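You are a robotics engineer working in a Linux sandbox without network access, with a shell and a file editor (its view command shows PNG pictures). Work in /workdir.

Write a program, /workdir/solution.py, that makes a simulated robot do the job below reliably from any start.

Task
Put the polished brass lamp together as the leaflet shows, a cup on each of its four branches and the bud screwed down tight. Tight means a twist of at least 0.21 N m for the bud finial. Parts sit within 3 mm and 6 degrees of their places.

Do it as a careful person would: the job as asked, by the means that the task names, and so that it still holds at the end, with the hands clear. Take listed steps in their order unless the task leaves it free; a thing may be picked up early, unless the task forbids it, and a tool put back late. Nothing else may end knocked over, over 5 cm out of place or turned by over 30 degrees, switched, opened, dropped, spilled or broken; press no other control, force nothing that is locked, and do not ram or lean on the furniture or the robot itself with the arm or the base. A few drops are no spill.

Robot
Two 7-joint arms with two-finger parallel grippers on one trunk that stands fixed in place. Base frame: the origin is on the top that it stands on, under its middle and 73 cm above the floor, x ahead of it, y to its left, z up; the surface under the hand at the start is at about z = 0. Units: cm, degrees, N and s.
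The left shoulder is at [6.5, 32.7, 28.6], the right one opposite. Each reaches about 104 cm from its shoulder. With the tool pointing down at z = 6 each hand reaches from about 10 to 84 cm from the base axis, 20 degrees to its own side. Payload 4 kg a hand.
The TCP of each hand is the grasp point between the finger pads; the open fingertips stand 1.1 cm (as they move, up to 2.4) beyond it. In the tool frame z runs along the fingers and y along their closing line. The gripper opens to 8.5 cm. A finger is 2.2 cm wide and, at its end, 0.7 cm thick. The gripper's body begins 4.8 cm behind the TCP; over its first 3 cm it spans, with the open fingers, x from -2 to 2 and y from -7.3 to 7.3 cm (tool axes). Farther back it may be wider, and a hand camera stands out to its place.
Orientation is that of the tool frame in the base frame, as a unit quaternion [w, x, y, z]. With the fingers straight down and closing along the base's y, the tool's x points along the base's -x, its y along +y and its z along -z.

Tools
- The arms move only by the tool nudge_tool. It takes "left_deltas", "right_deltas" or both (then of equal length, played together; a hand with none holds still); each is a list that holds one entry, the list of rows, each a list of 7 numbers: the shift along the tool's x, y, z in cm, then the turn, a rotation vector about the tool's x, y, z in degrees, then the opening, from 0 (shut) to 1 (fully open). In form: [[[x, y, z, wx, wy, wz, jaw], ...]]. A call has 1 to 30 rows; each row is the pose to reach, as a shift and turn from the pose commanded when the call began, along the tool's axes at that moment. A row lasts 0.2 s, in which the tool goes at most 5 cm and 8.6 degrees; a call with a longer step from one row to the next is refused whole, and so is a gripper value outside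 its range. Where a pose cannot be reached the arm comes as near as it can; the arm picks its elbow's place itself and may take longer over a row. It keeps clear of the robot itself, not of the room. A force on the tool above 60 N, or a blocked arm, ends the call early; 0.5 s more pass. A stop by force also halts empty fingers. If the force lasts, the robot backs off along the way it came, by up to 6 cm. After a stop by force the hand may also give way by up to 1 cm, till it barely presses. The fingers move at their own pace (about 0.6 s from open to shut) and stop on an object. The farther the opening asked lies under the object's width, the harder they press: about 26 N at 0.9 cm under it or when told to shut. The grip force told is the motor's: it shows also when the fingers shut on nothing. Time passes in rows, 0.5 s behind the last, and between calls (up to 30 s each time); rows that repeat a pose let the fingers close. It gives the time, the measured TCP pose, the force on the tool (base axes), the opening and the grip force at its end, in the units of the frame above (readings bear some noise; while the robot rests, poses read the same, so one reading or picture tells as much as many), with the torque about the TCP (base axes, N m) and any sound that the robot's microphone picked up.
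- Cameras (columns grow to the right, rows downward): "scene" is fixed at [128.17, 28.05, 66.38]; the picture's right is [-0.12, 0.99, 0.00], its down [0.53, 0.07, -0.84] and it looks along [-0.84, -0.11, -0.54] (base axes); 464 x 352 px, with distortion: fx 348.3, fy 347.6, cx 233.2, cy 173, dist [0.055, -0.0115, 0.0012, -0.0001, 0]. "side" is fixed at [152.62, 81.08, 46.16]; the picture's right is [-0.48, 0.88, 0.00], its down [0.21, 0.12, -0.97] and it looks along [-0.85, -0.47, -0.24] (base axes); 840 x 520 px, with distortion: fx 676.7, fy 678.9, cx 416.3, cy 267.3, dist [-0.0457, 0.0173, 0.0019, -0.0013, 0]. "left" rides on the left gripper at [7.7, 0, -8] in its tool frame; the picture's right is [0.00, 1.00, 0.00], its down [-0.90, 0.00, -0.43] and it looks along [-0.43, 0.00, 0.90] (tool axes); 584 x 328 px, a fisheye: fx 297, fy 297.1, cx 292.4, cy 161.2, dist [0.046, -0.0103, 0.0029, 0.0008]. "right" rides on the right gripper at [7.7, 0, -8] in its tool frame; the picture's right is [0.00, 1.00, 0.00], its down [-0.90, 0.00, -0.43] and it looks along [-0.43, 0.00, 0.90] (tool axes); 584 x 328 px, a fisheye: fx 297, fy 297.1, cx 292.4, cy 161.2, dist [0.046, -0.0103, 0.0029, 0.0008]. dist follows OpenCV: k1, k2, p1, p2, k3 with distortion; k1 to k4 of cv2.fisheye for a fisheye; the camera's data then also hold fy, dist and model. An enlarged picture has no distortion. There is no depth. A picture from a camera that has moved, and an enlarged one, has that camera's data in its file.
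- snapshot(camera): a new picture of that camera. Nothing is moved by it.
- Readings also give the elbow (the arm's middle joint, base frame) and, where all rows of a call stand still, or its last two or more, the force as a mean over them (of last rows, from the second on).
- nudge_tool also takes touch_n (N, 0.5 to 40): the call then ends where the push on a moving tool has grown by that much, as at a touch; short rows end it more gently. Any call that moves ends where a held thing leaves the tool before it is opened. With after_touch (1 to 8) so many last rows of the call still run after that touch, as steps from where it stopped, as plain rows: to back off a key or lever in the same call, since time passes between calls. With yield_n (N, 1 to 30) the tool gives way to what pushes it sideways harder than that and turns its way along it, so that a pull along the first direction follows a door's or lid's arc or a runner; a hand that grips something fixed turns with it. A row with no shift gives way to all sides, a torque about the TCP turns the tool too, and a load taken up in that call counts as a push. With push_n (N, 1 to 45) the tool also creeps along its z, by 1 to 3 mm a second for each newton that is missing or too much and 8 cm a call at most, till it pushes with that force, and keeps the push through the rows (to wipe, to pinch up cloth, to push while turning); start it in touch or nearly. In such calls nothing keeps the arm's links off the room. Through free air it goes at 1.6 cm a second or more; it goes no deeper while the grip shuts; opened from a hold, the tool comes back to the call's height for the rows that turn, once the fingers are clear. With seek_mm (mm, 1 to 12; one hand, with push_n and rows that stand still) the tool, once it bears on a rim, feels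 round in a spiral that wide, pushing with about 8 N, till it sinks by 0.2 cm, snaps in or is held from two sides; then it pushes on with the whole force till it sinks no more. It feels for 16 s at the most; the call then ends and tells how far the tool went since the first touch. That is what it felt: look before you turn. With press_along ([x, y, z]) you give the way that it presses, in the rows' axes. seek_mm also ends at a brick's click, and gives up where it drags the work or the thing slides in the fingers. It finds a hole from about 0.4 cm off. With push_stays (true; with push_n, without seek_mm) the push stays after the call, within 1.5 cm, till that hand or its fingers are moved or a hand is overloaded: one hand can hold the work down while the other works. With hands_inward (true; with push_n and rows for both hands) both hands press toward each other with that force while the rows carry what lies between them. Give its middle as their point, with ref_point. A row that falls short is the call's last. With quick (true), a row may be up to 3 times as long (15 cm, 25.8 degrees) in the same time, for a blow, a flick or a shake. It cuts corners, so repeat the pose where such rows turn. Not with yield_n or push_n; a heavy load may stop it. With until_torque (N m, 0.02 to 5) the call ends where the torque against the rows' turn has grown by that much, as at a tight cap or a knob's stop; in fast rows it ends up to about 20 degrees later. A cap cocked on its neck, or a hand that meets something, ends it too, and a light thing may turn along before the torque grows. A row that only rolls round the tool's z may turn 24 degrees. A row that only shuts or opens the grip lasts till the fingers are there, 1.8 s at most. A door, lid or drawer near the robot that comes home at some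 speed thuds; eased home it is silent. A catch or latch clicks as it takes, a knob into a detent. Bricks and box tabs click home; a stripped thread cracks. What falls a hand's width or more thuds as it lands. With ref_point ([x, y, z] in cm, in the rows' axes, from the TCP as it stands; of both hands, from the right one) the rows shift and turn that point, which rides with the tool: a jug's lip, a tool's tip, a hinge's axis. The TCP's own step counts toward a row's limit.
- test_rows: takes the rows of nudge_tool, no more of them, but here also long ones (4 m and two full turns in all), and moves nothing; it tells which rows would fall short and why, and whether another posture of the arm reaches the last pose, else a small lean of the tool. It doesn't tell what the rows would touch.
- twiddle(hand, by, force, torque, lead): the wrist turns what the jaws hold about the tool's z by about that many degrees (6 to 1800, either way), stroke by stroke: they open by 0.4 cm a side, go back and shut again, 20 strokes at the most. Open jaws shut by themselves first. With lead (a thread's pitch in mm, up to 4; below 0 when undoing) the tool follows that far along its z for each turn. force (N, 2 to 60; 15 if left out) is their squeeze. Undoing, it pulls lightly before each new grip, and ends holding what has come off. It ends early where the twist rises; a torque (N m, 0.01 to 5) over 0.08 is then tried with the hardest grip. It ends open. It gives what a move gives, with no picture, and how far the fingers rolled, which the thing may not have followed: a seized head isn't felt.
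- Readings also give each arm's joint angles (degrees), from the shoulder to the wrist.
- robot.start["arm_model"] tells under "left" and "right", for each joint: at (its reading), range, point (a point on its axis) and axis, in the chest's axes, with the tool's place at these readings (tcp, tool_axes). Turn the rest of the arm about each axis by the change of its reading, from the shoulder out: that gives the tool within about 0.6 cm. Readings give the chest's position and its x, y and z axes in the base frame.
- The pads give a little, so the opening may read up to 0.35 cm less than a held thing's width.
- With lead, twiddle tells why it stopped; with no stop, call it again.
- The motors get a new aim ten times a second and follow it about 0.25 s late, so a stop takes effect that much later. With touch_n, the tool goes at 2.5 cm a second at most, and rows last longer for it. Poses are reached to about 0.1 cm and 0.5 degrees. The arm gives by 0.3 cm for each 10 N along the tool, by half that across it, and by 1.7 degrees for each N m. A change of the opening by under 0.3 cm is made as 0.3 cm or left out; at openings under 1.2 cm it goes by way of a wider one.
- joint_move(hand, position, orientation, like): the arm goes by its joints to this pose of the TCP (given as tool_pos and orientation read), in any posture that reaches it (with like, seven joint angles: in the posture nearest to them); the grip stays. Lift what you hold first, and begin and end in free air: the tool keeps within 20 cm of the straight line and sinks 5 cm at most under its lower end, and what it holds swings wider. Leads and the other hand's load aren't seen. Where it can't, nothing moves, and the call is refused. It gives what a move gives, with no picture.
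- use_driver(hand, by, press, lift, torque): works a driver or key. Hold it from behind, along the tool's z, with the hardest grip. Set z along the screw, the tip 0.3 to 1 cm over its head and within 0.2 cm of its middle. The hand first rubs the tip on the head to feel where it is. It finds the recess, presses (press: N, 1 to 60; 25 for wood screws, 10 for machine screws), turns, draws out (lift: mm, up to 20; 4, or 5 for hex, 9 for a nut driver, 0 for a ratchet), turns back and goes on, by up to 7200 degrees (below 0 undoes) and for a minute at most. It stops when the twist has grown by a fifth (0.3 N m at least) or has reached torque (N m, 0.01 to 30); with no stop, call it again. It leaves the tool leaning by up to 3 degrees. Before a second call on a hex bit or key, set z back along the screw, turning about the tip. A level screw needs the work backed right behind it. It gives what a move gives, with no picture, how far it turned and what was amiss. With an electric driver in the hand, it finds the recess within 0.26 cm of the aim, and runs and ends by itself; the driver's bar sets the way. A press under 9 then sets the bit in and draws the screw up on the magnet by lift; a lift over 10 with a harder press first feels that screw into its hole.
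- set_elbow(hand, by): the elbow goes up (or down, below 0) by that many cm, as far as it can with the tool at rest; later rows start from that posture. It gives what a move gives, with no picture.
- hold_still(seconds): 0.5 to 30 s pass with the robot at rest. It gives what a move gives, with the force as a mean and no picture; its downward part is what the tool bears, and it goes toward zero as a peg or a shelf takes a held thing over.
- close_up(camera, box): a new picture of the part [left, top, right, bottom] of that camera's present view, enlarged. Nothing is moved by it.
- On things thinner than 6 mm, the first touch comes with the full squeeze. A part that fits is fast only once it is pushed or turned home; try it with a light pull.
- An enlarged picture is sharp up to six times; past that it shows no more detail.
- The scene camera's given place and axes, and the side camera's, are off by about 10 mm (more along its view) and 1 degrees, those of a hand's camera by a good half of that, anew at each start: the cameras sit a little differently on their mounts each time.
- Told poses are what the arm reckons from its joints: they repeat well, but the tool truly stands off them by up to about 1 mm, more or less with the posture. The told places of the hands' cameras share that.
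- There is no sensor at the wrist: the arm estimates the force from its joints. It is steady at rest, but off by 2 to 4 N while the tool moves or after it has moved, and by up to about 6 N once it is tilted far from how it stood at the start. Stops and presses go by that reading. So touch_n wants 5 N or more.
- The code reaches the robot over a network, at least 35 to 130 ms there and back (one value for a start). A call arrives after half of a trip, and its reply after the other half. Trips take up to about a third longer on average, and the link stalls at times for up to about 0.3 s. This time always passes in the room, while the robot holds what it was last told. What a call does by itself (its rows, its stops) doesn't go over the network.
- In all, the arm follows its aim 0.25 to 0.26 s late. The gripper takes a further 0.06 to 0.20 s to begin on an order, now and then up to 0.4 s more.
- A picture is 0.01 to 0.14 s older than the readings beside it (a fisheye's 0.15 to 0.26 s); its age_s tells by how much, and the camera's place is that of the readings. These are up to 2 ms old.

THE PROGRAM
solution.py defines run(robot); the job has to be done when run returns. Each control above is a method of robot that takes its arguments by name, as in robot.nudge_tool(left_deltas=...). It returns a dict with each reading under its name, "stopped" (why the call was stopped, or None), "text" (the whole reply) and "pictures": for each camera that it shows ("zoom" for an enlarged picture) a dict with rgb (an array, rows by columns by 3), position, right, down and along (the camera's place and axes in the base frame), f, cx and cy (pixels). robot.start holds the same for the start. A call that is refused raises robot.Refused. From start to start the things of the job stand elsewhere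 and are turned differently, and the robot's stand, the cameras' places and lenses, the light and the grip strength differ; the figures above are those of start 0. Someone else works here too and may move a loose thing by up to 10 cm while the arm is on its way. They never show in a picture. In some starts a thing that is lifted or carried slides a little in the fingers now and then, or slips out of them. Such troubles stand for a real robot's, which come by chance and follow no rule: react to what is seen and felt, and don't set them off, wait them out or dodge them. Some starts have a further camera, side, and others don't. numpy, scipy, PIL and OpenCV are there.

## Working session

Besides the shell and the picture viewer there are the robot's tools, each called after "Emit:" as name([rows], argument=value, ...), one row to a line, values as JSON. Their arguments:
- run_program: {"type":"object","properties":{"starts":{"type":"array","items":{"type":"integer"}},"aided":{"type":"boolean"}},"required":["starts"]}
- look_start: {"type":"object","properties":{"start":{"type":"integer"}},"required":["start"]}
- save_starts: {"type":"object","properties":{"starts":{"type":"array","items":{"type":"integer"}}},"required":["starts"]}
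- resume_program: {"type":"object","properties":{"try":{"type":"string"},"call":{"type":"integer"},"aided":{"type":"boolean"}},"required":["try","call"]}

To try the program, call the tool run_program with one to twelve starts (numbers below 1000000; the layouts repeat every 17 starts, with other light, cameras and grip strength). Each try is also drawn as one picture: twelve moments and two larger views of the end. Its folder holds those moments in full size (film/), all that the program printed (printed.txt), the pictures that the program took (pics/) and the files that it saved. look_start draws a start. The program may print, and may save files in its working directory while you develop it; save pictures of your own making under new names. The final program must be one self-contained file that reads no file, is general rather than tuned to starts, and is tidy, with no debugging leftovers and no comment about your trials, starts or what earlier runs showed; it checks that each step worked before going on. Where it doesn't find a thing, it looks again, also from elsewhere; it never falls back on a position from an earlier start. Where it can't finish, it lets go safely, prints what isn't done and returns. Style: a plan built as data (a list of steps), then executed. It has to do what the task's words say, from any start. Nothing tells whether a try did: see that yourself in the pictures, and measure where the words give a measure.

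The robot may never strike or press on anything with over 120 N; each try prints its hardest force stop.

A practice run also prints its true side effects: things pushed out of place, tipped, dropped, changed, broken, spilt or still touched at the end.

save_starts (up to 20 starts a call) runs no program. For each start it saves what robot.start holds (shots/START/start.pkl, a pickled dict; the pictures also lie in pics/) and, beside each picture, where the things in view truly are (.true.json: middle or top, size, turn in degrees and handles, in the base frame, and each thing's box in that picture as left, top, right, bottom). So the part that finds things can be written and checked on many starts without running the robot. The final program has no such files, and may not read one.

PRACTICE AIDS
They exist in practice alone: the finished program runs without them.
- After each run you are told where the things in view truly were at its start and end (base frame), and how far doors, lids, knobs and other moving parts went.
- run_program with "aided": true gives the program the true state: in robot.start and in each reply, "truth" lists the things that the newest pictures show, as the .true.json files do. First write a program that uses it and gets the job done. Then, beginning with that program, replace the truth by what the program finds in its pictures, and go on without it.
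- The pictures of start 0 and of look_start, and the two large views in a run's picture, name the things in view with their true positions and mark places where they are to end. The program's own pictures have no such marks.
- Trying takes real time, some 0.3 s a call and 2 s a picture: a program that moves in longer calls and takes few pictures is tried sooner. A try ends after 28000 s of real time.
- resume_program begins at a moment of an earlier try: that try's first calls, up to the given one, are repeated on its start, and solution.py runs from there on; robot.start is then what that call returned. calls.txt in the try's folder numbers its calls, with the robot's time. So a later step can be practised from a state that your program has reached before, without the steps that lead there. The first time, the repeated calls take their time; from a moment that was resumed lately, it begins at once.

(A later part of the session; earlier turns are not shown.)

Emit:
run_program(starts=[0,1,2,3,4,5,6,7,8])

```text
start 0: the program crashed; ended at 57 s after 47 calls; force stops 0; side effects: none; picture: runs/010_start0/film.png
truly, at the start (base frame, cm): lamp foot middle [32.4, 10.4, 10.1], turned -60.0 degrees; stout lamp stem middle [40.2, 36.6, 2.8], turned -137.0 degrees; branch hub middle [46.6, 26.8, 1.9], turned 115.0 degrees; slim lamp stem middle [54.7, 24.0, 3.3], turned 35.0 degrees; crown dish middle [51.6, 43.2, 2.0], turned 41.0 degrees; lamp branch middle [4.6, -12.8, 2.7], turned -135.0 degrees; lamp branch middle [17.9, -22.5, 1.2], turned -157.0 degrees; lamp branch middle [18.4, -12.0, 2.7], turned -77.0 degrees; lamp branch middle [25.7, -7.9, 1.3], turned 125.0 degrees; wick cup middle [53.3, 31.4, 2.2], turned 41.0 degrees; wick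 cup middle [59.3, 36.6, 2.2], turned 41.0 degrees; wick cup middle [61.8, 20.1, 1.4], turned -133.0 degrees; wick cup middle [67.1, 32.7, 2.2], turned 55.0 degrees; bud finial middle [48.8, 35.5, 2.0], turned 77.0 degrees; lamp parts board middle [52.0, 32.2, 0.4], turned 41.0 degrees; brass lamp leaflet middle [36.8, 57.4, 13.3], turned 47.0 degrees
truly, at the end (base frame, cm): lamp foot middle [32.4, 10.4, 10.1], turned -60.0 degrees; stout lamp stem middle [40.2, 36.6, 2.8], turned -137.0 degrees; branch hub middle [46.6, 26.8, 1.9], turned 115.0 degrees; slim lamp stem middle [54.7, 24.0, 3.3], turned 35.0 degrees; crown dish middle [51.6, 43.2, 2.0], turned 41.0 degrees; lamp branch middle [4.6, -12.8, 2.7], turned -135.0 degrees; lamp branch middle [17.9, -22.5, 1.2], turned -157.0 degrees; lamp branch middle [18.4, -12.0, 2.7], turned -77.0 degrees; lamp branch middle [25.7, -7.9, 1.3], turned 125.0 degrees; wick cup middle [53.3, 31.4, 2.2], turned 41.0 degrees; wick cup middle [59.3, 36.6, 2.2], turned 41.0 degrees; wick cup middle [61.8, 20.1, 1.4], turned -133.0 degrees; wick cup middle [67.1, 32.7, 2.2], turned 55.0 degrees; bud finial middle [48.8, 35.5, 2.0], turned 77.0 degrees; branch board middle [16.1, -10.3, 1.3], turned -34.0 degrees; brass lamp leaflet middle [36.8, 57.4, 13.3], turned 47.0 degrees
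 -5.83, 36.08] F [0.7, 0.3, -1.3] w 8.53 
   #3 6s joint r q [-46, -4, 3, 83, 0, 102, 79] dq 3  -> [23.99, -54.03, 46.0] F [3.1, 2.7, -0.2] w 8.53 
   #4 14s joint l q [17, -5, 5, 95, 9, 60, -13] dq 6  -> [49.66, 28.34, 44.22] F [-1.0, -0.6, 0.7] w 8.53 
   #10 18s joint l q [4, -26, 0, 101, 1, 88, -4] dq 0  -> [26.95, 32.03, 45.11] F [0.8, 1.0, -0.9] w 8.53 
   #16 22s joint l q [43, -5, -1, 80, -5, 110, -46] dq 2  -> [21.48, 13.99, 48.05] F [1.2, 0.9, -0.3] w 8.53 
   #22 29s joint l q [-48, -4, 2, 82, 0, 102, 20] dq 2  -> [24.0, 54.03, 45.96] F [1.4, -0.2, 0.1] w 8.53 
   #23 34s joint r q [6, -5, -4, 95, 8, 59, -13] dq 5  -> [49.66, -28.47, 44.07] F [0.6, 0.9, -1.8] w 8.53 
   #29 38s joint r q [5, -26, 0, 101, 2, 88, -5] dq 1  -> [26.94, -32.08, 45.07] F [0.6, 1.4, -0.5] w 8.53 
   #35 42s joint r q [44, -5, -1, 80, -4, 109, -47] dq 1  -> [21.41, -14.1, 47.86] F [1.4, 0.5, -1.1] w 8.53 
foot (32.81 9.50 0.00) z[-0.00 0.00 1.00] x[1.00 -0.00 0.00]
leaflet (44.67 49.55 -0.00) z[-0.00 -0.00 1.00] x[-0.74 0.67 0.00]
parts board (52.03 31.69 0.00) z[-0.00 -0.00 1.00] x[0.75 0.66 0.00]
branch board (15.96 -11.04 0.00) z[-0.00 0.00 1.00] x[0.83 -0.56 0.00]
   #41 48s joint r q [89, 23, -2, 99, 43, 61, -60] dq 2  -> [23.84, 12.41, 25.47] F [2.7, -0.5, 0.3] w 8.53 
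   #44 53s joint r q [48, 21, 0, 94, -6, 83, -107] dq 0  -> [27.07, -5.52, 25.21] F [0.7, 0.5, 0.4] w 8.53 
   #45 56s joint r q [8, 27, 0, 117, -55, 68, -154] dq 0  -> [33.82, -5.47, 21.27] F [0.8, 2.5, -0.9] w 8.53 
real 104.35204792022705 cpu 4.779780557
Traceback (most recent call last):
  File "solution.py", line 1053, in run
    look_around(R,F[0]); look_around(L,F[0])
    ~~~~~~~~~~~^^^^^^^^
  File "solution.py", line 1010, in look_around
    hand.travel(postures[costs.argmin()])
    ~~~~~~~~~~~^^^^^^^^^^^^^^^^^^^^^^^^^^
  File "solution.py", line 853, in travel
    for stop in Route(self.arm, self.spheres(), self.obstacles(), self.scene.floor).find(
                ~~~~~~~~~~~~~~~~~~~~~~~~~~~~~~~~~~~~~~~~~~~~~~~~~~~~~~~~~~~~~~~~~~~~~~~~^
  File "solution.py", line 754, in find
    raise Trouble(f"the {self.arm.side} arm finds no free way")
<run_path>.Trouble: the right arm finds no free way

start 1: the program crashed; ended at 57 s after 47 calls; force stops 0; side effects: none; picture: runs/010_start1/film.png
truly, at the start (base frame, cm): lamp foot middle [25.2, 3.5, 10.1], turned -175.0 degrees; stout lamp stem middle [40.3, -18.4, 2.8], turned -92.0 degrees; branch hub middle [28.8, -17.3, 1.9], turned -76.0 degrees; slim lamp stem middle [36.1, -26.0, 3.3], turned 31.0 degrees; crown dish middle [38.8, -34.3, 2.0], turned -92.0 degrees; lamp branch middle [15.1, 42.1, 1.1], turned -16.0 degrees; lamp branch middle [33.4, 41.4, 1.2], turned 162.0 degrees; lamp branch middle [16.9, 16.0, 1.2], turned 39.0 degrees; lamp branch middle [32.6, 17.9, 2.7], turned -94.0 degrees; wick cup middle [29.2, -25.4, 2.2], turned -54.0 degrees; wick cup middle [28.8, -35.5, 2.2], turned -92.0 degrees; wick cup middle [14.1, -28.9, 1.7], turned -90.0 degrees; wick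 cup middle [20.8, -35.3, 2.2], turned -92.0 degrees; bud finial middle [42.6, -27.5, 2.0], turned -88.0 degrees; brass lamp leaflet middle [57.6, -21.9, 13.3], turned -93.0 degrees; lamp parts board middle [30.5, -27.1, 0.4], turned -92.0 degrees
truly, at the end (base frame, cm): lamp foot middle [25.2, 3.5, 10.1], turned -175.0 degrees; stout lamp stem middle [40.3, -18.4, 2.8], turned -92.0 degrees; branch hub middle [28.8, -17.3, 1.9], turned -76.0 degrees; slim lamp stem middle [36.1, -26.0, 3.3], turned 31.0 degrees; crown dish middle [38.8, -34.3, 2.0], turned -92.0 degrees; lamp branch middle [15.1, 42.1, 1.1], turned -16.0 degrees; lamp branch middle [33.4, 41.4, 1.2], turned 162.0 degrees; lamp branch middle [16.9, 16.0, 1.2], turned 39.0 degrees; lamp branch middle [32.6, 17.9, 2.7], turned -94.0 degrees; wick cup middle [29.2, -25.4, 2.2], turned -54.0 degrees; wick cup middle [28.8, -35.5, 2.2], turned -92.0 degrees; wick cup middle [14.1, -28.9, 1.7], turned -90.0 degrees; wick cup middle [20.8, -35.3, 2.2], turned -92.0 degrees; bud finial middle [42.6, -27.5, 2.0], turned -88.0 degrees; lamp parts board middle [30.5, -27.1, 0.4], turned -92.0 degrees; brass lamp leaflet middle [57.6, -21.9, 13.3], turned -93.0 degrees
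36.02] F [-2.4, 1.6, -1.0] w 8.52 
   #3 6s joint r q [-56, -4, -5, 82, 0, 102, 110] dq 6  -> [23.99, -54.01, 46.04] F [0.4, -1.3, 0.0] w 8.52 
   #4 14s joint l q [12, -5, 1, 95, 9, 59, -14] dq 1  -> [49.7, 28.42, 44.2] F [-1.1, -0.6, 2.1] w 8.52 
   #10 18s joint l q [5, -26, 0, 101, 1, 88, -4] dq 0  -> [27.0, 32.06, 45.11] F [0.1, 0.2, 0.8] w 8.52 
   #16 22s joint l q [44, -5, 0, 80, -4, 110, -46] dq 1  -> [21.49, 13.99, 47.91] F [-0.5, -0.3, 2.0] w 8.52 
   #22 29s joint l q [-48, -4, 2, 82, 0, 102, 20] dq 2  -> [24.01, 54.06, 46.02] F [0.1, -0.2, 1.3] w 8.52 
   #23 36s joint r q [6, -4, -5, 94, 8, 60, -12] dq 6  -> [49.61, -28.44, 44.13] F [-1.4, -1.7, 0.5] w 8.52 
   #29 39s joint r q [4, -26, 0, 101, 1, 88, -4] dq 0  -> [26.92, -32.07, 45.1] F [-0.4, 0.1, -2.0] w 8.52 
   #35 43s joint r q [44, -5, -1, 80, -5, 110, -46] dq 1  -> [21.43, -14.06, 47.86] F [-0.9, -0.7, 0.9] w 8.52 
foot (25.02 4.34 0.01) z[-0.00 -0.00 1.00] x[1.00 0.00 0.00]
leaflet (47.53 -21.03 0.00) z[0.00 0.00 1.00] x[1.00 -0.05 -0.00]
parts board (30.15 -26.58 -0.00) z[-0.00 0.00 1.00] x[0.03 1.00 -0.00]
branch board (24.40 29.51 0.00) z[0.00 -0.00 1.00] x[-1.00 0.00 0.00]
   #41 50s joint r q [96, 28, -2, 90, 35, 78, -77] dq 2  -> [17.62, 10.11, 25.5] F [-0.7, -1.2, 0.5] w 8.52 
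   #44 54s joint r q [53, 20, 0, 79, -3, 109, -114] dq 0  -> [23.29, -7.61, 35.93] F [-1.0, 0.2, -1.0] w 8.52 
   #45 56s joint r q [8, 31, 1, 109, -41, 80, -148] dq 1  -> [31.01, -9.46, 21.32] F [-2.0, 0.5, -0.4] w 8.52 
real 105.06880307197571 cpu 4.332000028
Traceback (most recent call last):
  File "solution.py", line 1053, in run
    look_around(R,F[0]); look_around(L,F[0])
    ~~~~~~~~~~~^^^^^^^^
  File "solution.py", line 1010, in look_around
    hand.travel(postures[costs.argmin()])
    ~~~~~~~~~~~^^^^^^^^^^^^^^^^^^^^^^^^^^
  File "solution.py", line 853, in travel
    for stop in Route(self.arm, self.spheres(), self.obstacles(), self.scene.floor).find(
                ~~~~~~~~~~~~~~~~~~~~~~~~~~~~~~~~~~~~~~~~~~~~~~~~~~~~~~~~~~~~~~~~~~~~~~~~^
  File "solution.py", line 754, in find
    raise Trouble(f"the {self.arm.side} arm finds no free way")
<run_path>.Trouble: the right arm finds no free way

start 2: the program crashed; ended at 48 s after 43 calls; force stops 0; side effects: none; picture: runs/010_start2/film.png
truly, at the start (base frame, cm): lamp foot middle [34.8, 15.2, 10.1], turned -175.0 degrees; stout lamp stem middle [45.3, 39.6, 2.8], turned -85.0 degrees; branch hub middle [47.6, 26.9, 1.9], turned -98.0 degrees; slim lamp stem middle [69.6, 23.5, 1.2], turned -137.0 degrees; crown dish middle [52.1, 47.6, 2.0], turned -76.0 degrees; lamp branch middle [13.8, -23.6, 1.5], turned -161.0 degrees; lamp branch middle [44.8, -1.8, 0.7], turned -136.0 degrees; lamp branch middle [11.3, -3.2, 1.1], turned 86.0 degrees; lamp branch middle [16.9, -17.1, 1.5], turned 77.0 degrees; wick cup middle [54.6, 33.1, 2.2], turned 165.0 degrees; wick cup middle [59.8, 37.1, 2.2], turned 45.0 degrees; wick cup middle [58.1, 15.2, 1.7], turned 103.0 degrees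; wick cup middle [63.4, 31.5, 2.2], turned -76.0 degrees; bud finial middle [59.6, 26.4, 2.0], turned -42.0 degrees; brass lamp leaflet middle [36.6, 57.0, 13.3], turned 46.0 degrees; lamp parts board middle [52.7, 32.2, 0.4], turned 45.0 degrees
truly, at the end (base frame, cm): lamp foot middle [34.8, 15.2, 10.1], turned -175.0 degrees; stout lamp stem middle [45.3, 39.6, 2.8], turned -85.0 degrees; branch hub middle [47.6, 26.9, 1.9], turned -98.0 degrees; slim lamp stem middle [69.6, 23.5, 1.2], turned -137.0 degrees; crown dish middle [52.1, 47.6, 2.0], turned -76.0 degrees; lamp branch middle [13.8, -23.6, 1.5], turned -161.0 degrees; lamp branch middle [44.8, -1.8, 0.7], turned -136.0 degrees; lamp branch middle [11.3, -3.2, 1.1], turned 86.0 degrees; lamp branch middle [16.9, -17.1, 1.5], turned 77.0 degrees; wick cup middle [54.6, 33.1, 2.2], turned 165.0 degrees; wick cup middle [59.8, 37.1, 2.2], turned 45.0 degrees; wick cup middle [58.1, 15.2, 1.7], turned 103.0 degrees; wick cup middle [63.4, 31.5, 2.2], turned -76.0 degrees; bud finial middle [59.6, 26.4, 2.0], turned -42.0 degrees; branch board middle [17.4, -12.6, 1.3], turned -34.0 degrees; lamp parts board middle [52.7, 32.2, 0.4], turned 45.0 degrees
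   #1 1s nudge l [0.0, 0.0, -5.88, 0.0, 0.0, 0.0, 1.0]  -> [44.81, 50.67, 36.02] F [1.4, 0.0, -1.4] w 8.51 
   #2 2s nudge r [0.0, 0.0, -8.27, 0.0, 0.0, 0.0, 1.0]  -> [37.61, -0.39, 35.98] F [0.7, 0.9, 0.8] w 8.51 
   #3 7s joint r q [-43, -4, 6, 82, 0, 102, 49] dq 6  -> [23.99, -54.02, 45.99] F [0.5, 0.0, 2.2] w 8.51 
   #4 14s joint l q [12, -5, 1, 94, 9, 60, -14] dq 1  -> [49.64, 28.4, 44.21] F [-0.1, -0.1, -1.2] w 8.51 
   #10 18s joint l q [5, -26, 0, 101, 2, 88, -4] dq 0  -> [26.89, 31.96, 45.16] F [2.0, -1.0, -1.0] w 8.51 
   #16 22s joint l q [43, -5, -2, 80, -5, 109, -46] dq 2  -> [21.43, 13.96, 47.94] F [2.8, -0.6, 0.2] w 8.51 
   #22 29s joint l q [-45, -4, 4, 82, 0, 102, 20] dq 4  -> [23.97, 54.04, 46.0] F [1.9, -2.1, -0.3] w 8.51 
   #23 32s joint r q [11, -4, -1, 94, 9, 60, -14] dq 1  -> [49.68, -28.34, 44.17] F [-0.3, -1.3, 1.7] w 8.51 
   #29 36s joint r q [4, -26, 0, 101, 1, 88, -4] dq 0  -> [27.05, -32.0, 45.11] F [-0.4, 0.2, 1.9] w 8.51 
   #35 40s joint r q [44, -5, 0, 80, -5, 109, -46] dq 1  -> [21.55, -14.0, 47.86] F [1.0, -1.3, 1.1] w 8.51 
foot (34.33 14.66 0.00) z[0.00 0.00 1.00] x[1.00 0.00 -0.00]
leaflet (43.51 49.55 0.00) z[0.00 0.00 1.00] x[-0.72 0.69 -0.00]
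parts board (51.95 31.78 0.00) z[0.00 -0.00 1.00] x[0.71 0.70 0.00]
branch board (17.24 -13.57 0.00) z[-0.00 0.00 1.00] x[0.83 -0.56 0.00]
   #41 46s joint r q [87, 30, -2, 88, 41, 63, -55] dq 2  -> [25.34, 17.7, 25.44] F [-2.2, -0.7, 0.7] w 8.51 
real 87.57377672195435 cpu 4.354729308
Traceback (most recent call last):
  File "solution.py", line 1053, in run
    look_around(R,F[0]); look_around(L,F[0])
    ~~~~~~~~~~~^^^^^^^^
  File "solution.py", line 1010, in look_around
    hand.travel(postures[costs.argmin()])
    ~~~~~~~~~~~^^^^^^^^^^^^^^^^^^^^^^^^^^
  File "solution.py", line 853, in travel
    for stop in Route(self.arm, self.spheres(), self.obstacles(), self.scene.floor).find(
                ~~~~~~~~~~~~~~~~~~~~~~~~~~~~~~~~~~~~~~~~~~~~~~~~~~~~~~~~~~~~~~~~~~~~~~~~^
  File "solution.py", line 754, in find
    raise Trouble(f"the {self.arm.side} arm finds no free way")
<run_path>.Trouble: the right arm finds no free way

start 3: the program crashed; ended at 61 s after 47 calls; force stops 0; side effects: none; picture: runs/010_start3/film.png
truly, at the start (base frame, cm): lamp foot middle [31.8, 14.2, 10.1], turned -89.0 degrees; stout lamp stem middle [38.2, 37.3, 2.8], turned -111.0 degrees; branch hub middle [43.1, 28.5, 1.9], turned 50.0 degrees; slim lamp stem middle [57.0, 17.8, 3.3], turned 82.0 degrees; crown dish middle [53.6, 45.5, 2.0], turned 138.0 degrees; lamp branch middle [9.8, -20.5, 2.1], turned -143.0 degrees; lamp branch middle [17.0, -22.5, 1.2], turned 7.0 degrees; lamp branch middle [14.1, 4.0, 0.7], turned -38.0 degrees; lamp branch middle [30.2, -10.3, 1.2], turned 25.0 degrees; wick cup middle [54.1, 31.5, 2.2], turned 45.0 degrees; wick cup middle [61.4, 38.7, 2.2], turned -108.0 degrees; wick cup middle [58.7, 25.2, 2.2], turned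 -172.0 degrees; wick cup middle [65.4, 31.5, 2.2], turned 45.0 degrees; bud finial middle [46.3, 35.7, 3.4], turned 45.0 degrees; brass lamp leaflet middle [33.5, 55.7, 13.3], turned 46.0 degrees; lamp parts board middle [52.7, 32.2, 0.4], turned 45.0 degrees
truly, at the end (base frame, cm): lamp foot middle [31.8, 14.2, 10.1], turned -89.0 degrees; stout lamp stem middle [38.2, 37.3, 2.8], turned -111.0 degrees; branch hub middle [43.1, 28.5, 1.9], turned 50.0 degrees; slim lamp stem middle [57.0, 17.8, 3.3], turned 82.0 degrees; crown dish middle [53.6, 45.5, 2.0], turned 138.0 degrees; lamp branch middle [9.8, -20.5, 2.1], turned -143.0 degrees; lamp branch middle [17.0, -22.5, 1.2], turned 7.0 degrees; lamp branch middle [14.1, 4.0, 0.7], turned -38.0 degrees; lamp branch middle [30.2, -10.3, 1.2], turned 25.0 degrees; wick cup middle [54.1, 31.5, 2.2], turned 45.0 degrees; wick cup middle [61.4, 38.7, 2.2], turned -108.0 degrees; wick cup middle [58.7, 25.2, 2.2], turned -172.0 degrees; wick cup middle [65.4, 31.5, 2.2], turned 45.0 degrees; bud finial middle [46.3, 35.7, 3.4], turned 45.0 degrees; branch board middle [19.5, -11.6, 1.3], turned -45.0 degrees; lamp parts board middle [52.7, 32.2, 0.4], turned 45.0 degrees
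3, 36.08] F [0.8, -0.7, -0.8] w 8.53 
   #3 6s joint r q [-51, -4, -1, 83, 0, 102, 110] dq 1  -> [23.94, -54.02, 45.98] F [1.3, 0.1, -0.4] w 8.53 
   #4 13s joint l q [14, -5, 3, 95, 9, 59, -13] dq 3  -> [49.61, 28.43, 44.22] F [1.0, 0.9, 0.8] w 8.53 
   #10 17s joint l q [4, -26, 0, 101, 1, 88, -4] dq 0  -> [26.95, 32.04, 45.16] F [2.4, -0.4, 0.1] w 8.53 
   #16 22s joint l q [45, -5, 0, 80, -5, 110, -46] dq 1  -> [21.51, 14.03, 47.96] F [1.2, 0.0, -0.3] w 8.53 
   #22 28s joint l q [-49, -4, 1, 83, 0, 102, 20] dq 1  -> [23.96, 54.02, 46.01] F [1.8, 1.4, -0.5] w 8.53 
   #23 35s joint r q [5, -5, -5, 95, 8, 59, -12] dq 6  -> [49.63, -28.43, 44.07] F [0.1, -1.4, -0.9] w 8.53 
   #29 39s joint r q [5, -26, 0, 101, 1, 88, -4] dq 0  -> [26.9, -32.02, 45.07] F [1.3, -1.1, -0.6] w 8.53 
   #35 44s joint r q [44, -5, -1, 80, -5, 109, -46] dq 1  -> [21.37, -14.0, 47.9] F [2.1, -1.4, -0.1] w 8.53 
foot (32.55 14.41 -0.00) z[0.00 -0.00 1.00] x[1.00 -0.00 -0.00]
leaflet (39.90 49.37 0.00) z[-0.00 -0.00 1.00] x[-0.71 0.71 -0.00]
parts board (52.93 31.89 -0.00) z[0.00 0.00 1.00] x[0.71 0.70 -0.00]
branch board (19.73 -11.46 -0.00) z[0.00 0.00 1.00] x[0.70 -0.72 0.00]
   #41 51s joint r q [91, 29, 0, 89, 40, 64, -56] dq 0  -> [23.53, 17.31, 25.4] F [-0.6, -1.0, -1.6] w 8.53 
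   #44 56s joint r q [50, 25, -2, 54, -9, 111, -2] dq 2  -> [29.22, 3.69, 42.82] F [1.1, 0.5, -0.4] w 8.53 
   #45 60s joint r q [15, 34, -1, 104, -61, 63, 68] dq 1  -> [41.49, 2.33, 21.23] F [-1.4, 1.9, 0.5] w 8.53 
real 103.45825433731079 cpu 4.846473978
Traceback (most recent call last):
  File "solution.py", line 1053, in run
    look_around(R,F[0]); look_around(L,F[0])
    ~~~~~~~~~~~^^^^^^^^
  File "solution.py", line 1010, in look_around
    hand.travel(postures[costs.argmin()])
    ~~~~~~~~~~~^^^^^^^^^^^^^^^^^^^^^^^^^^
  File "solution.py", line 853, in travel
    for stop in Route(self.arm, self.spheres(), self.obstacles(), self.scene.floor).find(
                ~~~~~~~~~~~~~~~~~~~~~~~~~~~~~~~~~~~~~~~~~~~~~~~~~~~~~~~~~~~~~~~~~~~~~~~~^
  File "solution.py", line 754, in find
    raise Trouble(f"the {self.arm.side} arm finds no free way")
<run_path>.Trouble: the right arm finds no free way

start 4: the program crashed; ended at 69 s after 53 calls; force stops 0; side effects: none; picture: runs/010_start4/film.png
truly, at the start (base frame, cm): lamp foot middle [28.2, -18.8, 10.1], turned 161.0 degrees; stout lamp stem middle [43.1, -35.8, 2.8], turned 163.0 degrees; branch hub middle [29.8, -34.3, 1.9], turned -43.0 degrees; slim lamp stem middle [16.7, -36.2, 3.3], turned -174.0 degrees; crown dish middle [39.0, -52.0, 2.0], turned -90.0 degrees; lamp branch middle [21.8, 7.9, 1.5], turned -62.0 degrees; lamp branch middle [30.8, 3.8, 2.5], turned 82.0 degrees; lamp branch middle [22.1, 19.9, 1.2], turned -133.0 degrees; lamp branch middle [45.5, -14.7, 0.7], turned -179.0 degrees; wick cup middle [29.0, -45.5, 2.2], turned -90.0 degrees; wick cup middle [29.0, -53.5, 2.2], turned -90.0 degrees; wick cup middle [21.0, -45.5, 2.2], turned -90.0 degrees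; wick cup middle [20.1, -52.5, 2.2], turned -169.0 degrees; bud finial middle [22.2, -38.0, 2.0], turned -104.0 degrees; brass lamp leaflet middle [59.0, -41.7, 13.3], turned -95.0 degrees; lamp parts board middle [30.5, -45.0, 0.4], turned -90.0 degrees
truly, at the end (base frame, cm): lamp foot middle [28.2, -18.8, 10.1], turned 161.0 degrees; stout lamp stem middle [43.1, -35.8, 2.8], turned 163.0 degrees; branch hub middle [29.8, -34.3, 1.9], turned -43.0 degrees; slim lamp stem middle [16.7, -36.2, 3.3], turned -174.0 degrees; crown dish middle [39.0, -52.0, 2.0], turned -90.0 degrees; lamp branch middle [21.8, 7.9, 1.5], turned -62.0 degrees; lamp branch middle [30.8, 3.8, 2.5], turned 82.0 degrees; lamp branch middle [22.1, 19.9, 1.2], turned -133.0 degrees; lamp branch middle [45.5, -14.7, 0.7], turned -179.0 degrees; wick cup middle [29.0, -45.5, 2.2], turned -90.0 degrees; wick cup middle [29.0, -53.5, 2.2], turned -90.0 degrees; wick cup middle [21.0, -45.5, 2.2], turned -90.0 degrees; wick cup middle [20.1, -52.5, 2.2], turned -169.0 degrees; bud finial middle [22.2, -38.0, 2.0], turned -104.0 degrees
 8.51 
   #10 16s joint l q [4, -26, 0, 101, 1, 88, -4] dq 0  -> [27.06, 31.98, 45.18] F [0.6, 0.5, 0.9] w 8.51 
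   #16 20s joint l q [44, -5, -1, 80, -5, 109, -46] dq 2  -> [21.45, 13.94, 47.89] F [-1.2, 1.3, 1.5] w 8.51 
   #22 27s joint l q [-44, -4, 5, 82, 0, 102, 20] dq 5  -> [23.99, 54.02, 45.97] F [0.4, -0.5, 0.0] w 8.51 
   #23 33s joint r q [9, -5, -2, 95, 9, 59, -13] dq 2  -> [49.69, -28.33, 44.11] F [0.5, 0.8, 0.1] w 8.51 
   #29 37s joint r q [5, -26, 0, 101, 2, 88, -5] dq 0  -> [27.02, -31.97, 45.05] F [0.0, 2.0, -1.1] w 8.51 
   #35 41s joint r q [43, -5, -2, 80, -4, 109, -46] dq 2  -> [21.51, -13.96, 47.83] F [-0.8, 1.1, 0.6] w 8.51 
foot (27.92 -18.56 -0.00) z[-0.00 0.00 1.00] x[1.00 0.00 0.00]
leaflet (50.26 -40.15 0.00) z[0.00 0.00 1.00] x[0.99 -0.11 -0.00]
parts board (30.02 -44.84 -0.00) z[-0.00 0.00 1.00] x[0.00 1.00 -0.00]
branch board (26.77 12.95 0.00) z[0.00 0.00 1.00] x[-0.85 0.52 0.00]
   #41 48s joint r q [76, 19, -1, 106, 27, 81, -94] dq 1  -> [26.09, -9.24, 25.47] F [-2.6, -0.2, 1.0] w 8.51 
   #44 53s joint r q [7, 28, 3, 91, -11, 96, -148] dq 3  -> [35.29, -24.5, 25.43] F [-1.8, -1.1, 0.7] w 8.51 
   #47 57s joint r q [-46, 38, 2, 116, -28, 87, -154] dq 2  -> [27.71, -34.78, 19.87] F [1.2, -1.0, -1.0] w 8.51 
   #50 63s joint r q [46, 34, 0, 81, 12, 99, -114] dq 0  -> [35.01, -12.31, 25.38] F [-1.8, 0.7, -0.8] w 8.51 
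   #53 69s joint r q [-46, -4, 3, 83, 0, 102, -131] dq 3  -> [24.02, -53.96, 46.0] F [0.2, 0.4, 1.6] w 8.51 
real 112.8171968460083 cpu 4.652263918
Traceback (most recent call last):
  File "solution.py", line 1053, in run
    look_around(R,F[0]); look_around(L,F[0])
                         ~~~~~~~~~~~^^^^^^^^
  File "solution.py", line 1010, in look_around
    hand.travel(postures[costs.argmin()])
    ~~~~~~~~~~~^^^^^^^^^^^^^^^^^^^^^^^^^^
  File "solution.py", line 853, in travel
    for stop in Route(self.arm, self.spheres(), self.obstacles(), self.scene.floor).find(
                ~~~~~~~~~~~~~~~~~~~~~~~~~~~~~~~~~~~~~~~~~~~~~~~~~~~~~~~~~~~~~~~~~~~~~~~~^
  File "solution.py", line 754, in find
    raise Trouble(f"the {self.arm.side} arm finds no free way")
<run_path>.Trouble: the left arm finds no free way

start 5: the program crashed; ended at 5 s after 3 calls; force stops 0; side effects: none; picture: runs/010_start5/film.png
truly, at the start (base frame, cm): lamp foot middle [20.9, -5.6, 10.1], turned 163.0 degrees; stout lamp stem middle [38.9, -24.4, 2.8], turned -134.0 degrees; branch hub middle [31.0, -26.0, 1.9], turned -90.0 degrees; slim lamp stem middle [12.6, -25.2, 1.2], turned -85.0 degrees; crown dish middle [40.4, -46.0, 2.0], turned 114.0 degrees; lamp branch middle [20.8, 29.0, 2.7], turned 144.0 degrees; lamp branch middle [34.5, 36.9, 1.1], turned -110.0 degrees; lamp branch middle [11.9, 13.4, 0.9], turned -41.0 degrees; lamp branch middle [22.4, 14.3, 3.3], turned 177.0 degrees; wick cup middle [29.0, -35.5, 2.2], turned -90.0 degrees; wick cup middle [26.7, -46.5, 2.2], turned 87.0 degrees; wick cup middle [19.8, -33.3, 2.2], turned -29.0 degrees; wick cup middle [18.0, -45.3, 2.2], turned -176.0 degrees; bud finial middle [48.7, -36.9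, 1.2], turned 16.0 degrees; brass lamp leaflet middle [59.9, -36.4, 13.3], turned -90.0 degrees; lamp parts board middle [30.5, -35.0, 0.4], turned -90.0 degrees
truly, at the end (base frame, cm): lamp foot middle [20.9, -5.6, 10.1], turned 163.0 degrees; stout lamp stem middle [38.9, -24.4, 2.8], turned -134.0 degrees; branch hub middle [31.0, -26.0, 1.9], turned -90.0 degrees; slim lamp stem middle [12.6, -25.2, 1.2], turned -85.0 degrees; crown dish middle [40.4, -46.0, 2.0], turned 114.0 degrees; lamp branch middle [20.8, 29.0, 2.7], turned 144.0 degrees; lamp branch middle [34.5, 36.9, 1.1], turned -110.0 degrees; lamp branch middle [11.9, 13.4, 0.9], turned -41.0 degrees; lamp branch middle [22.4, 14.3, 3.3], turned 177.0 degrees; wick cup middle [29.0, -35.5, 2.2], turned -90.0 degrees; wick cup middle [26.7, -46.5, 2.2], turned 87.0 degrees; wick cup middle [19.8, -33.3, 2.2], turned -29.0 degrees; wick cup middle [18.0, -45.3, 2.2], turned -176.0 degrees; bud finial middle [48.7, -36.9, 1.2], turned 16.0 degrees; brass lamp leaflet middle [59.9, -36.4, 13.3], turned -90.0 degrees
   #1 1s nudge l [0.0, 0.0, -4.15, 0.0, 0.0, 0.0, 1.0]  -> [54.08, -5.46, 35.92] F [0.0, 0.2, -3.3] w 8.52 
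   #2 2s nudge r [0.0, 0.0, -0.27, 0.0, 0.0, 0.0, 1.0]  -> [40.42, -47.97, 36.01] F [-0.6, 0.2, 0.1] w 8.52 
   #3 5s joint r q [-45, -4, 4, 82, 0, 102, -131] dq 4  -> [24.01, -54.01, 46.02] F [-0.4, 0.9, 0.5] w 8.52 
real 5.809049606323242 cpu 1.13153294
Traceback (most recent call last):
  File "solution.py", line 1049, in run
    views=look_over(L,STATIONS)+look_over(R,STATIONS)
          ~~~~~~~~~^^^^^^^^^^^^
  File "solution.py", line 992, in look_over
    if hand.visit([hand.looking(target, eye - target, np.linalg.norm(eye - target), X)]):
       ~~~~~~~~~~^^^^^^^^^^^^^^^^^^^^^^^^^^^^^^^^^^^^^^^^^^^^^^^^^^^^^^^^^^^^^^^^^^^^^^^
  File "solution.py", line 873, in visit
    self.travel(postures[costs.argmin()])
    ~~~~~~~~~~~^^^^^^^^^^^^^^^^^^^^^^^^^^
  File "solution.py", line 853, in travel
    for stop in Route(self.arm, self.spheres(), self.obstacles(), self.scene.floor).find(
                ~~~~~~~~~~~~~~~~~~~~~~~~~~~~~~~~~~~~~~~~~~~~~~~~~~~~~~~~~~~~~~~~~~~~~~~~^
  File "solution.py", line 754, in find
    raise Trouble(f"the {self.arm.side} arm finds no free way")
<run_path>.Trouble: the left arm finds no free way

start 6: the program ran to its end; ended at 114 s after 74 calls; force stops 0; side effects: none; picture: runs/010_start6/film.png
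truly, at the start (base frame, cm): lamp foot middle [19.8, 4.9, 10.1], turned 175.0 degrees; stout lamp stem middle [41.7, -19.1, 2.8], turned 6.0 degrees; branch hub middle [28.5, -16.9, 1.9], turned -28.0 degrees; slim lamp stem middle [17.6, -17.4, 3.3], turned 158.0 degrees; crown dish middle [37.2, -36.3, 2.0], turned -84.0 degrees; lamp branch middle [33.9, 37.3, 2.1], turned -60.0 degrees; lamp branch middle [21.9, 35.0, 1.5], turned 176.0 degrees; lamp branch middle [18.5, 23.8, 1.5], turned 144.0 degrees; lamp branch middle [26.8, 45.2, 1.1], turned 150.0 degrees; wick cup middle [28.3, -26.9, 2.2], turned -88.0 degrees; wick cup middle [28.5, -34.9, 2.2], turned -88.0 degrees; wick cup middle [20.3, -27.2, 2.2], turned -88.0 degrees; wick cup middle [20.6, -35.2, 2.2], turned -88.0 degrees; bud finial middle [36.8, -24.2, 3.4], turned -88.0 degrees; brass lamp leaflet middle [57.2, -24.9, 13.3], turned -88.0 degrees; lamp parts board middle [29.8, -26.4, 0.4], turned -88.0 degrees
truly, at the end (base frame, cm): lamp foot middle [19.8, 4.9, 10.1], turned 175.0 degrees; stout lamp stem middle [41.7, -19.1, 2.8], turned 6.0 degrees; branch hub middle [28.5, -16.9, 1.9], turned -28.0 degrees; slim lamp stem middle [17.6, -17.4, 3.3], turned 158.0 degrees; crown dish middle [37.2, -36.3, 2.0], turned -84.0 degrees; lamp branch middle [33.9, 37.3, 2.1], turned -60.0 degrees; lamp branch middle [21.9, 35.0, 1.5], turned 176.0 degrees; lamp branch middle [18.5, 23.8, 1.5], turned 144.0 degrees; lamp branch middle [26.8, 45.2, 1.1], turned 150.0 degrees; wick cup middle [28.3, -26.9, 2.2], turned -88.0 degrees; wick cup middle [28.5, -34.9, 2.2], turned -88.0 degrees; wick cup middle [20.3, -27.2, 2.2], turned -88.0 degrees; wick cup middle [20.6, -35.2, 2.2], turned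 -88.0 degrees; bud finial middle [36.8, -24.2, 3.4], turned -88.0 degrees; branch board middle [25.0, 29.0, 1.3], turned 180.0 degrees
0, 101, 2, 88, -5] dq 0  -> [27.03, -31.99, 45.09] F [-0.7, -1.2, -1.5] w 8.51 
   #35 42s joint r q [45, -5, 0, 80, -4, 109, -46] dq 0  -> [21.51, -13.98, 47.83] F [0.0, -2.1, -2.2] w 8.51 
foot (19.71 4.92 -0.00) z[-0.00 0.00 1.00] x[1.00 -0.00 0.00]
leaflet (48.71 -26.23 0.00) z[0.00 -0.00 1.00] x[1.00 0.06 -0.00]
parts board (29.73 -26.60 0.00) z[0.00 -0.00 1.00] x[-0.03 1.00 0.00]
branch board (24.70 29.17 0.00) z[0.00 0.00 1.00] x[-1.00 0.00 0.00]
   #41 49s joint r q [102, 30, -1, 87, 32, 82, -80] dq 1  -> [12.34, 10.79, 25.45] F [1.9, -2.4, 0.2] w 8.51 
   #44 52s joint r q [66, 12, 3, 79, -5, 60, -90] dq 2  -> [28.86, 17.12, 41.77] F [-1.1, -1.1, -2.8] w 8.51 
   #45 56s joint r q [20, 37, 1, 96, -35, 89, -148] dq 1  -> [30.04, -6.0, 21.33] F [-2.1, -0.3, -3.3] w 8.51 
   #48 59s joint r q [23, 19, 14, 89, -34, 63, -150] dq 2  -> [53.2, -9.0, 31.8] F [-0.5, -0.5, -2.5] w 8.51 
   #49 63s joint r q [29, 0, -8, 126, 1, 6, -125] dq 7  -> [44.38, -3.97, 31.32] F [-0.9, -2.5, -2.4] w 8.51 
   #50 70s joint r q [1, 36, -1, 120, 124, -75, -60] dq 1  -> [30.29, -7.46, 19.92] F [0.0, 0.4, -3.9] w 8.51 
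   #53 74s joint r q [25, 33, -11, 113, 98, -44, -48] dq 2  -> [35.22, 13.73, 20.25] F [-0.6, -2.9, -4.4] w 8.51 
   #54 78s joint r q [92, -14, 1, 141, 37, 24, -8] dq 1  -> [12.71, -1.33, 25.5] F [-0.8, 1.1, -3.0] w 8.51 
   #57 82s joint r q [35, -14, 16, 112, 18, 76, 30] dq 1  -> [32.6, -33.54, 35.13] F [-1.2, 0.3, -1.3] w 8.51 
   #58 87s joint r q [-44, -4, 5, 83, 0, 102, 49] dq 5  -> [23.98, -53.96, 45.96] F [-0.5, -0.5, -2.7] w 8.51 
   #59 90s joint l q [9, 5, -1, 124, -39, 66, 78] dq 1  -> [26.75, 11.21, 25.53] F [-2.4, -1.1, 2.0] w 8.51 
   #62 94s joint l q [43, 37, -2, 75, -17, 99, 104] dq 2  -> [27.14, -0.94, 25.57] F [-0.3, -0.4, -0.2] w 8.51 
   #65 99s joint l q [74, 32, -39, 93, 30, 98, 146] dq 2  -> [10.94, 1.36, 25.57] F [-0.8, 0.8, -1.6] w 8.51 
   #68 102s joint l q [64, 32, -27, 83, 45, 81, 147] dq 2  -> [29.5, -11.43, 27.1] F [-3.0, 1.1, -2.0] w 8.51 
   #69 105s joint l q [88, 24, 15, 139, 90, 88, 148] dq 2  -> [42.04, 15.69, 39.18] F [-4.2, 0.0, -3.8] w 8.51 
   #70 108s joint l q [125, -12, -12, 117, 62, 73, 147] dq 1  -> [3.51, -3.56, 46.31] F [-3.3, -1.2, 0.0] w 8.51 
   #71 110s joint l q [127, -16, -45, 104, 38, 111, 151] dq 2  -> [-1.9, 17.82, 49.38] F [-3.4, -2.0, 1.8] w 8.51 
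   #72 113s joint l q [153, 32, -5, 135, 39, 75, 148] dq 5  -> [5.6, 13.12, 19.93] F [-5.0, -0.4, -0.6] w 8.51 
real 154.72179532051086 cpu 4.032209588

start 7: the program ran to its end; ended at 134 s after 77 calls; force stops 0; side effects: none; picture: runs/010_start7/film.png
truly, at the start (base frame, cm): lamp foot middle [17.1, -1.1, 10.1], turned 90.0 degrees; stout lamp stem middle [16.2, -14.5, 2.4], turned -122.0 degrees; branch hub middle [32.4, -16.3, 1.9], turned -98.0 degrees; slim lamp stem middle [23.0, -14.9, 3.3], turned -98.0 degrees; crown dish middle [41.0, -35.7, 2.0], turned 93.0 degrees; lamp branch middle [16.0, 35.1, 1.5], turned 94.0 degrees; lamp branch middle [17.6, 19.2, 1.5], turned -105.0 degrees; lamp branch middle [32.8, 17.8, 2.1], turned -63.0 degrees; lamp branch middle [20.0, 51.0, 0.7], turned -55.0 degrees; wick cup middle [31.2, -27.2, 2.2], turned 16.0 degrees; wick cup middle [27.8, -33.3, 2.2], turned -98.0 degrees; wick cup middle [18.1, -23.7, 2.2], turned -33.0 degrees; wick cup middle [16.7, -34.4, 2.2], turned -46.0 degrees; bud finial middle [42.0, -23.6, 2.0], turned 155.0 degrees; brass lamp leaflet middle [59.3, -26.0, 13.3], turned -85.0 degrees
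truly, at the end (base frame, cm): lamp foot middle [17.1, -1.1, 10.1], turned 90.0 degrees; stout lamp stem middle [16.2, -14.5, 2.4], turned -122.0 degrees; branch hub middle [32.4, -16.3, 1.9], turned -98.0 degrees; slim lamp stem middle [23.0, -14.9, 3.3], turned -98.0 degrees; crown dish middle [41.0, -35.7, 2.0], turned 93.0 degrees; lamp branch middle [16.0, 35.1, 1.5], turned 94.0 degrees; lamp branch middle [17.6, 19.2, 1.5], turned -105.0 degrees; lamp branch middle [32.8, 17.8, 2.1], turned -63.0 degrees; lamp branch middle [20.0, 51.0, 0.7], turned -55.0 degrees; wick cup middle [31.2, -27.2, 2.2], turned 16.0 degrees; wick cup middle [27.8, -33.3, 2.2], turned -98.0 degrees; wick cup middle [18.1, -23.7, 2.2], turned -33.0 degrees; wick cup middle [16.7, -34.4, 2.2], turned -46.0 degrees; bud finial middle [42.0, -23.6, 2.0], turned 155.0 degrees; branch board middle [23.6, 28.9, 1.3], turned -180.0 degrees; lamp parts board middle [30.6, -25.1, 0.4], turned -98.0 degrees
.70 -25.42 0.00) z[-0.00 -0.00 1.00] x[0.15 0.99 0.00]
branch board (22.74 28.49 -0.00) z[0.00 -0.00 1.00] x[-1.00 0.00 0.00]
   #41 49s joint r q [100, 32, -2, 84, 26, 91, -94] dq 2  -> [11.4, 6.68, 25.42] F [1.1, 0.6, 1.4] w 8.51 
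   #44 53s joint r q [61, 13, 0, 78, -9, 67, -102] dq 0  -> [27.16, 14.85, 40.46] F [-1.6, 2.0, -0.8] w 8.51 
   #45 55s joint r q [14, 33, 2, 106, -31, 87, -141] dq 2  -> [26.72, -12.12, 21.32] F [-2.3, 1.3, 2.1] w 8.51 
   #48 59s joint r q [25, 15, 15, 98, -43, 61, -142] dq 1  -> [47.88, -6.27, 31.96] F [-1.4, 1.6, -0.3] w 8.51 
   #49 65s joint r q [98, -10, -6, 116, -82, -36, -62] dq 6  -> [11.41, 17.49, 57.49] F [-1.6, 2.1, 0.7] w 8.51 
   #50 71s joint r q [37, -26, -84, 97, -143, -98, 43] dq 3  -> [2.34, -9.5, 49.79] F [0.0, 2.5, 1.0] w 8.51 
   #51 76s joint r q [151, 22, -3, 124, -141, -90, -16] dq 3  -> [2.4, -9.57, 27.82] F [-0.3, 1.4, 1.1] w 8.51 
   #52 78s joint r q [152, 34, -2, 128, -139, -78, -26] dq 3  -> [2.37, -9.53, 19.83] F [-0.5, 1.6, -0.2] w 8.51 
   #55 82s joint r q [126, -16, -1, 135, -135, -83, 6] dq 6  -> [18.12, -13.25, 33.07] F [-1.3, 2.8, 0.5] w 8.51 
   #56 86s joint r q [74, 17, 1, 122, -71, -18, 40] dq 1  -> [30.16, 16.54, 24.86] F [-2.5, 2.2, -0.5] w 8.51 
   #57 93s joint r q [49, 37, 0, 74, -21, 98, 100] dq 0  -> [23.89, 4.58, 25.37] F [-1.1, 2.0, -0.8] w 8.51 
   #60 97s joint r q [15, 23, -19, 45, -18, 107, 82] dq 1  -> [41.88, -2.19, 51.84] F [-1.7, 1.7, -1.1] w 8.51 
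   #61 100s joint r q [-48, -4, 2, 83, 0, 102, 50] dq 1  -> [23.93, -53.99, 45.97] F [1.0, 0.7, 0.3] w 8.51 
   #62 104s joint l q [8, 28, -2, 116, -46, 73, 83] dq 2  -> [28.89, 7.08, 21.31] F [1.9, 5.5, 0.6] w 8.51 
   #65 109s joint l q [66, -19, -17, 104, -20, 111, 34] dq 1  -> [-3.76, 22.36, 42.07] F [3.1, -0.9, 0.6] w 8.51 
   #66 116s joint l q [101, 35, 0, 78, 25, 93, -92] dq 0  -> [11.37, -9.31, 25.55] F [1.5, -1.0, -1.1] w 8.51 
   #69 119s joint l q [92, 22, -20, 72, 16, 111, -84] dq 1  -> [2.3, -1.24, 38.15] F [1.0, -2.1, -1.5] w 8.51 
   #70 122s joint l q [66, 17, 1, 68, -7, 72, -102] dq 1  -> [25.87, -19.26, 43.71] F [0.2, 2.4, -1.1] w 8.51 
   #71 125s joint l q [51, 39, 3, 71, -14, 104, -154] dq 3  -> [25.91, -1.58, 25.55] F [3.5, 1.4, 0.9] w 8.51 
   #74 128s joint l q [56, 20, -18, 73, -13, 111, -130] dq 1  -> [10.22, 0.09, 40.17] F [2.1, 1.5, -0.9] w 8.51 
   #75 133s joint l q [114, -5, -7, 134, 46, 50, -58] dq 8  -> [7.59, 2.31, 25.51] F [0.4, 0.6, -1.1] w 8.51 
real 164.20519542694092 cpu 4.718117839

start 8: the program crashed; ended at 68 s after 53 calls; force stops 0; side effects: none; picture: runs/010_start8/film.png
truly, at the start (base frame, cm): lamp foot middle [32.9, -19.7, 10.1], turned 113.0 degrees; stout lamp stem middle [40.0, -36.0, 2.8], turned -90.0 degrees; branch hub middle [31.0, -36.0, 1.9], turned -90.0 degrees; slim lamp stem middle [23.6, -37.3, 3.3], turned 34.0 degrees; crown dish middle [42.0, -53.6, 2.0], turned 49.0 degrees; lamp branch middle [15.6, 22.3, 1.2], turned 25.0 degrees; lamp branch middle [32.2, 16.8, 2.1], turned -65.0 degrees; lamp branch middle [16.3, 9.5, 1.5], turned 70.0 degrees; lamp branch middle [20.8, 1.3, 3.3], turned 172.0 degrees; wick cup middle [29.4, -43.3, 2.2], turned -87.0 degrees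; wick cup middle [29.4, -56.7, 2.2], turned 22.0 degrees; wick cup middle [19.0, -50.0, 2.2], turned 39.0 degrees; wick cup middle [13.7, -34.3, 1.7], turned -113.0 degrees; bud finial middle [43.3, -40.6, 2.0], turned 67.0 degrees; brass lamp leaflet middle [60.2, -49.7, 13.3], turned -92.0 degrees; lamp parts board middle [30.5, -45.0, 0.4], turned -90.0 degrees
truly, at the end (base frame, cm): lamp foot middle [32.9, -19.7, 10.1], turned 113.0 degrees; stout lamp stem middle [40.0, -36.0, 2.8], turned -90.0 degrees; branch hub middle [31.0, -36.0, 1.9], turned -90.0 degrees; slim lamp stem middle [23.6, -37.3, 3.3], turned 34.0 degrees; crown dish middle [42.0, -53.6, 2.0], turned 49.0 degrees; lamp branch middle [15.6, 22.3, 1.2], turned 25.0 degrees; lamp branch middle [32.2, 16.8, 2.1], turned -65.0 degrees; lamp branch middle [16.3, 9.5, 1.5], turned 70.0 degrees; lamp branch middle [20.8, 1.3, 3.3], turned 172.0 degrees; wick cup middle [29.4, -43.3, 2.2], turned -87.0 degrees; wick cup middle [29.4, -56.7, 2.2], turned 22.0 degrees; wick cup middle [19.0, -50.0, 2.2], turned 39.0 degrees; wick cup middle [13.7, -34.3, 1.7], turned -113.0 degrees; bud finial middle [43.3, -40.6, 2.0], turned 67.0 degrees
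 w 8.53 
   #10 15s joint l q [4, -26, 0, 101, 1, 88, -4] dq 0  -> [26.93, 31.97, 45.03] F [0.9, 0.6, 1.7] w 8.53 
   #16 20s joint l q [45, -5, 0, 80, -5, 109, -46] dq 0  -> [21.47, 14.01, 47.9] F [-0.1, 1.5, 0.5] w 8.53 
   #22 26s joint l q [-44, -4, 5, 83, 0, 102, 19] dq 5  -> [23.95, 54.0, 46.0] F [-0.4, 1.8, 0.3] w 8.53 
   #23 32s joint r q [9, -5, -2, 95, 9, 59, -13] dq 3  -> [49.67, -28.32, 44.14] F [1.3, 0.2, -0.4] w 8.53 
   #29 36s joint r q [5, -26, 0, 101, 2, 88, -4] dq 0  -> [26.96, -32.04, 45.06] F [0.6, 0.0, 0.3] w 8.53 
   #35 40s joint r q [44, -5, -2, 80, -5, 109, -46] dq 2  -> [21.46, -13.98, 47.81] F [-0.9, 1.7, 0.7] w 8.53 
foot (32.16 -19.02 0.01) z[-0.00 -0.00 1.00] x[1.00 -0.00 0.00]
leaflet (49.28 -48.83 0.00) z[0.00 0.00 1.00] x[1.00 0.00 -0.00]
parts board (29.69 -44.49 -0.00) z[-0.00 -0.00 1.00] x[0.00 1.00 0.00]
branch board (21.86 9.41 0.00) z[0.00 0.00 1.00] x[-0.99 0.14 0.00]
   #41 47s joint r q [70, 19, -1, 105, 30, 79, -89] dq 1  -> [30.24, -9.79, 25.47] F [0.5, -0.3, -1.0] w 8.53 
   #44 51s joint r q [6, 33, 2, 82, -11, 100, -149] dq 2  -> [39.62, -24.88, 25.44] F [-0.6, 1.9, 2.5] w 8.53 
   #47 56s joint r q [-48, 24, -1, 124, -31, 78, -137] dq 1  -> [27.87, -33.45, 21.33] F [2.5, 1.4, 0.5] w 8.53 
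   #50 62s joint r q [43, 37, 1, 74, 14, 102, -110] dq 1  -> [39.2, -12.73, 25.43] F [-4.1, 1.5, 1.6] w 8.53 
   #53 68s joint r q [-48, -4, 2, 82, 0, 102, -130] dq 2  -> [24.02, -54.02, 46.04] F [-0.1, -0.5, 0.5] w 8.53 
real 112.62521958351135 cpu 4.489074849
Traceback (most recent call last):
  File "solution.py", line 1053, in run
    look_around(R,F[0]); look_around(L,F[0])
                         ~~~~~~~~~~~^^^^^^^^
  File "solution.py", line 1010, in look_around
    hand.travel(postures[costs.argmin()])
    ~~~~~~~~~~~^^^^^^^^^^^^^^^^^^^^^^^^^^
  File "solution.py", line 853, in travel
    for stop in Route(self.arm, self.spheres(), self.obstacles(), self.scene.floor).find(
                ~~~~~~~~~~~~~~~~~~~~~~~~~~~~~~~~~~~~~~~~~~~~~~~~~~~~~~~~~~~~~~~~~~~~~~~~^
  File "solution.py", line 754, in find
    raise Trouble(f"the {self.arm.side} arm finds no free way")
<run_path>.Trouble: the left arm finds no free way
```

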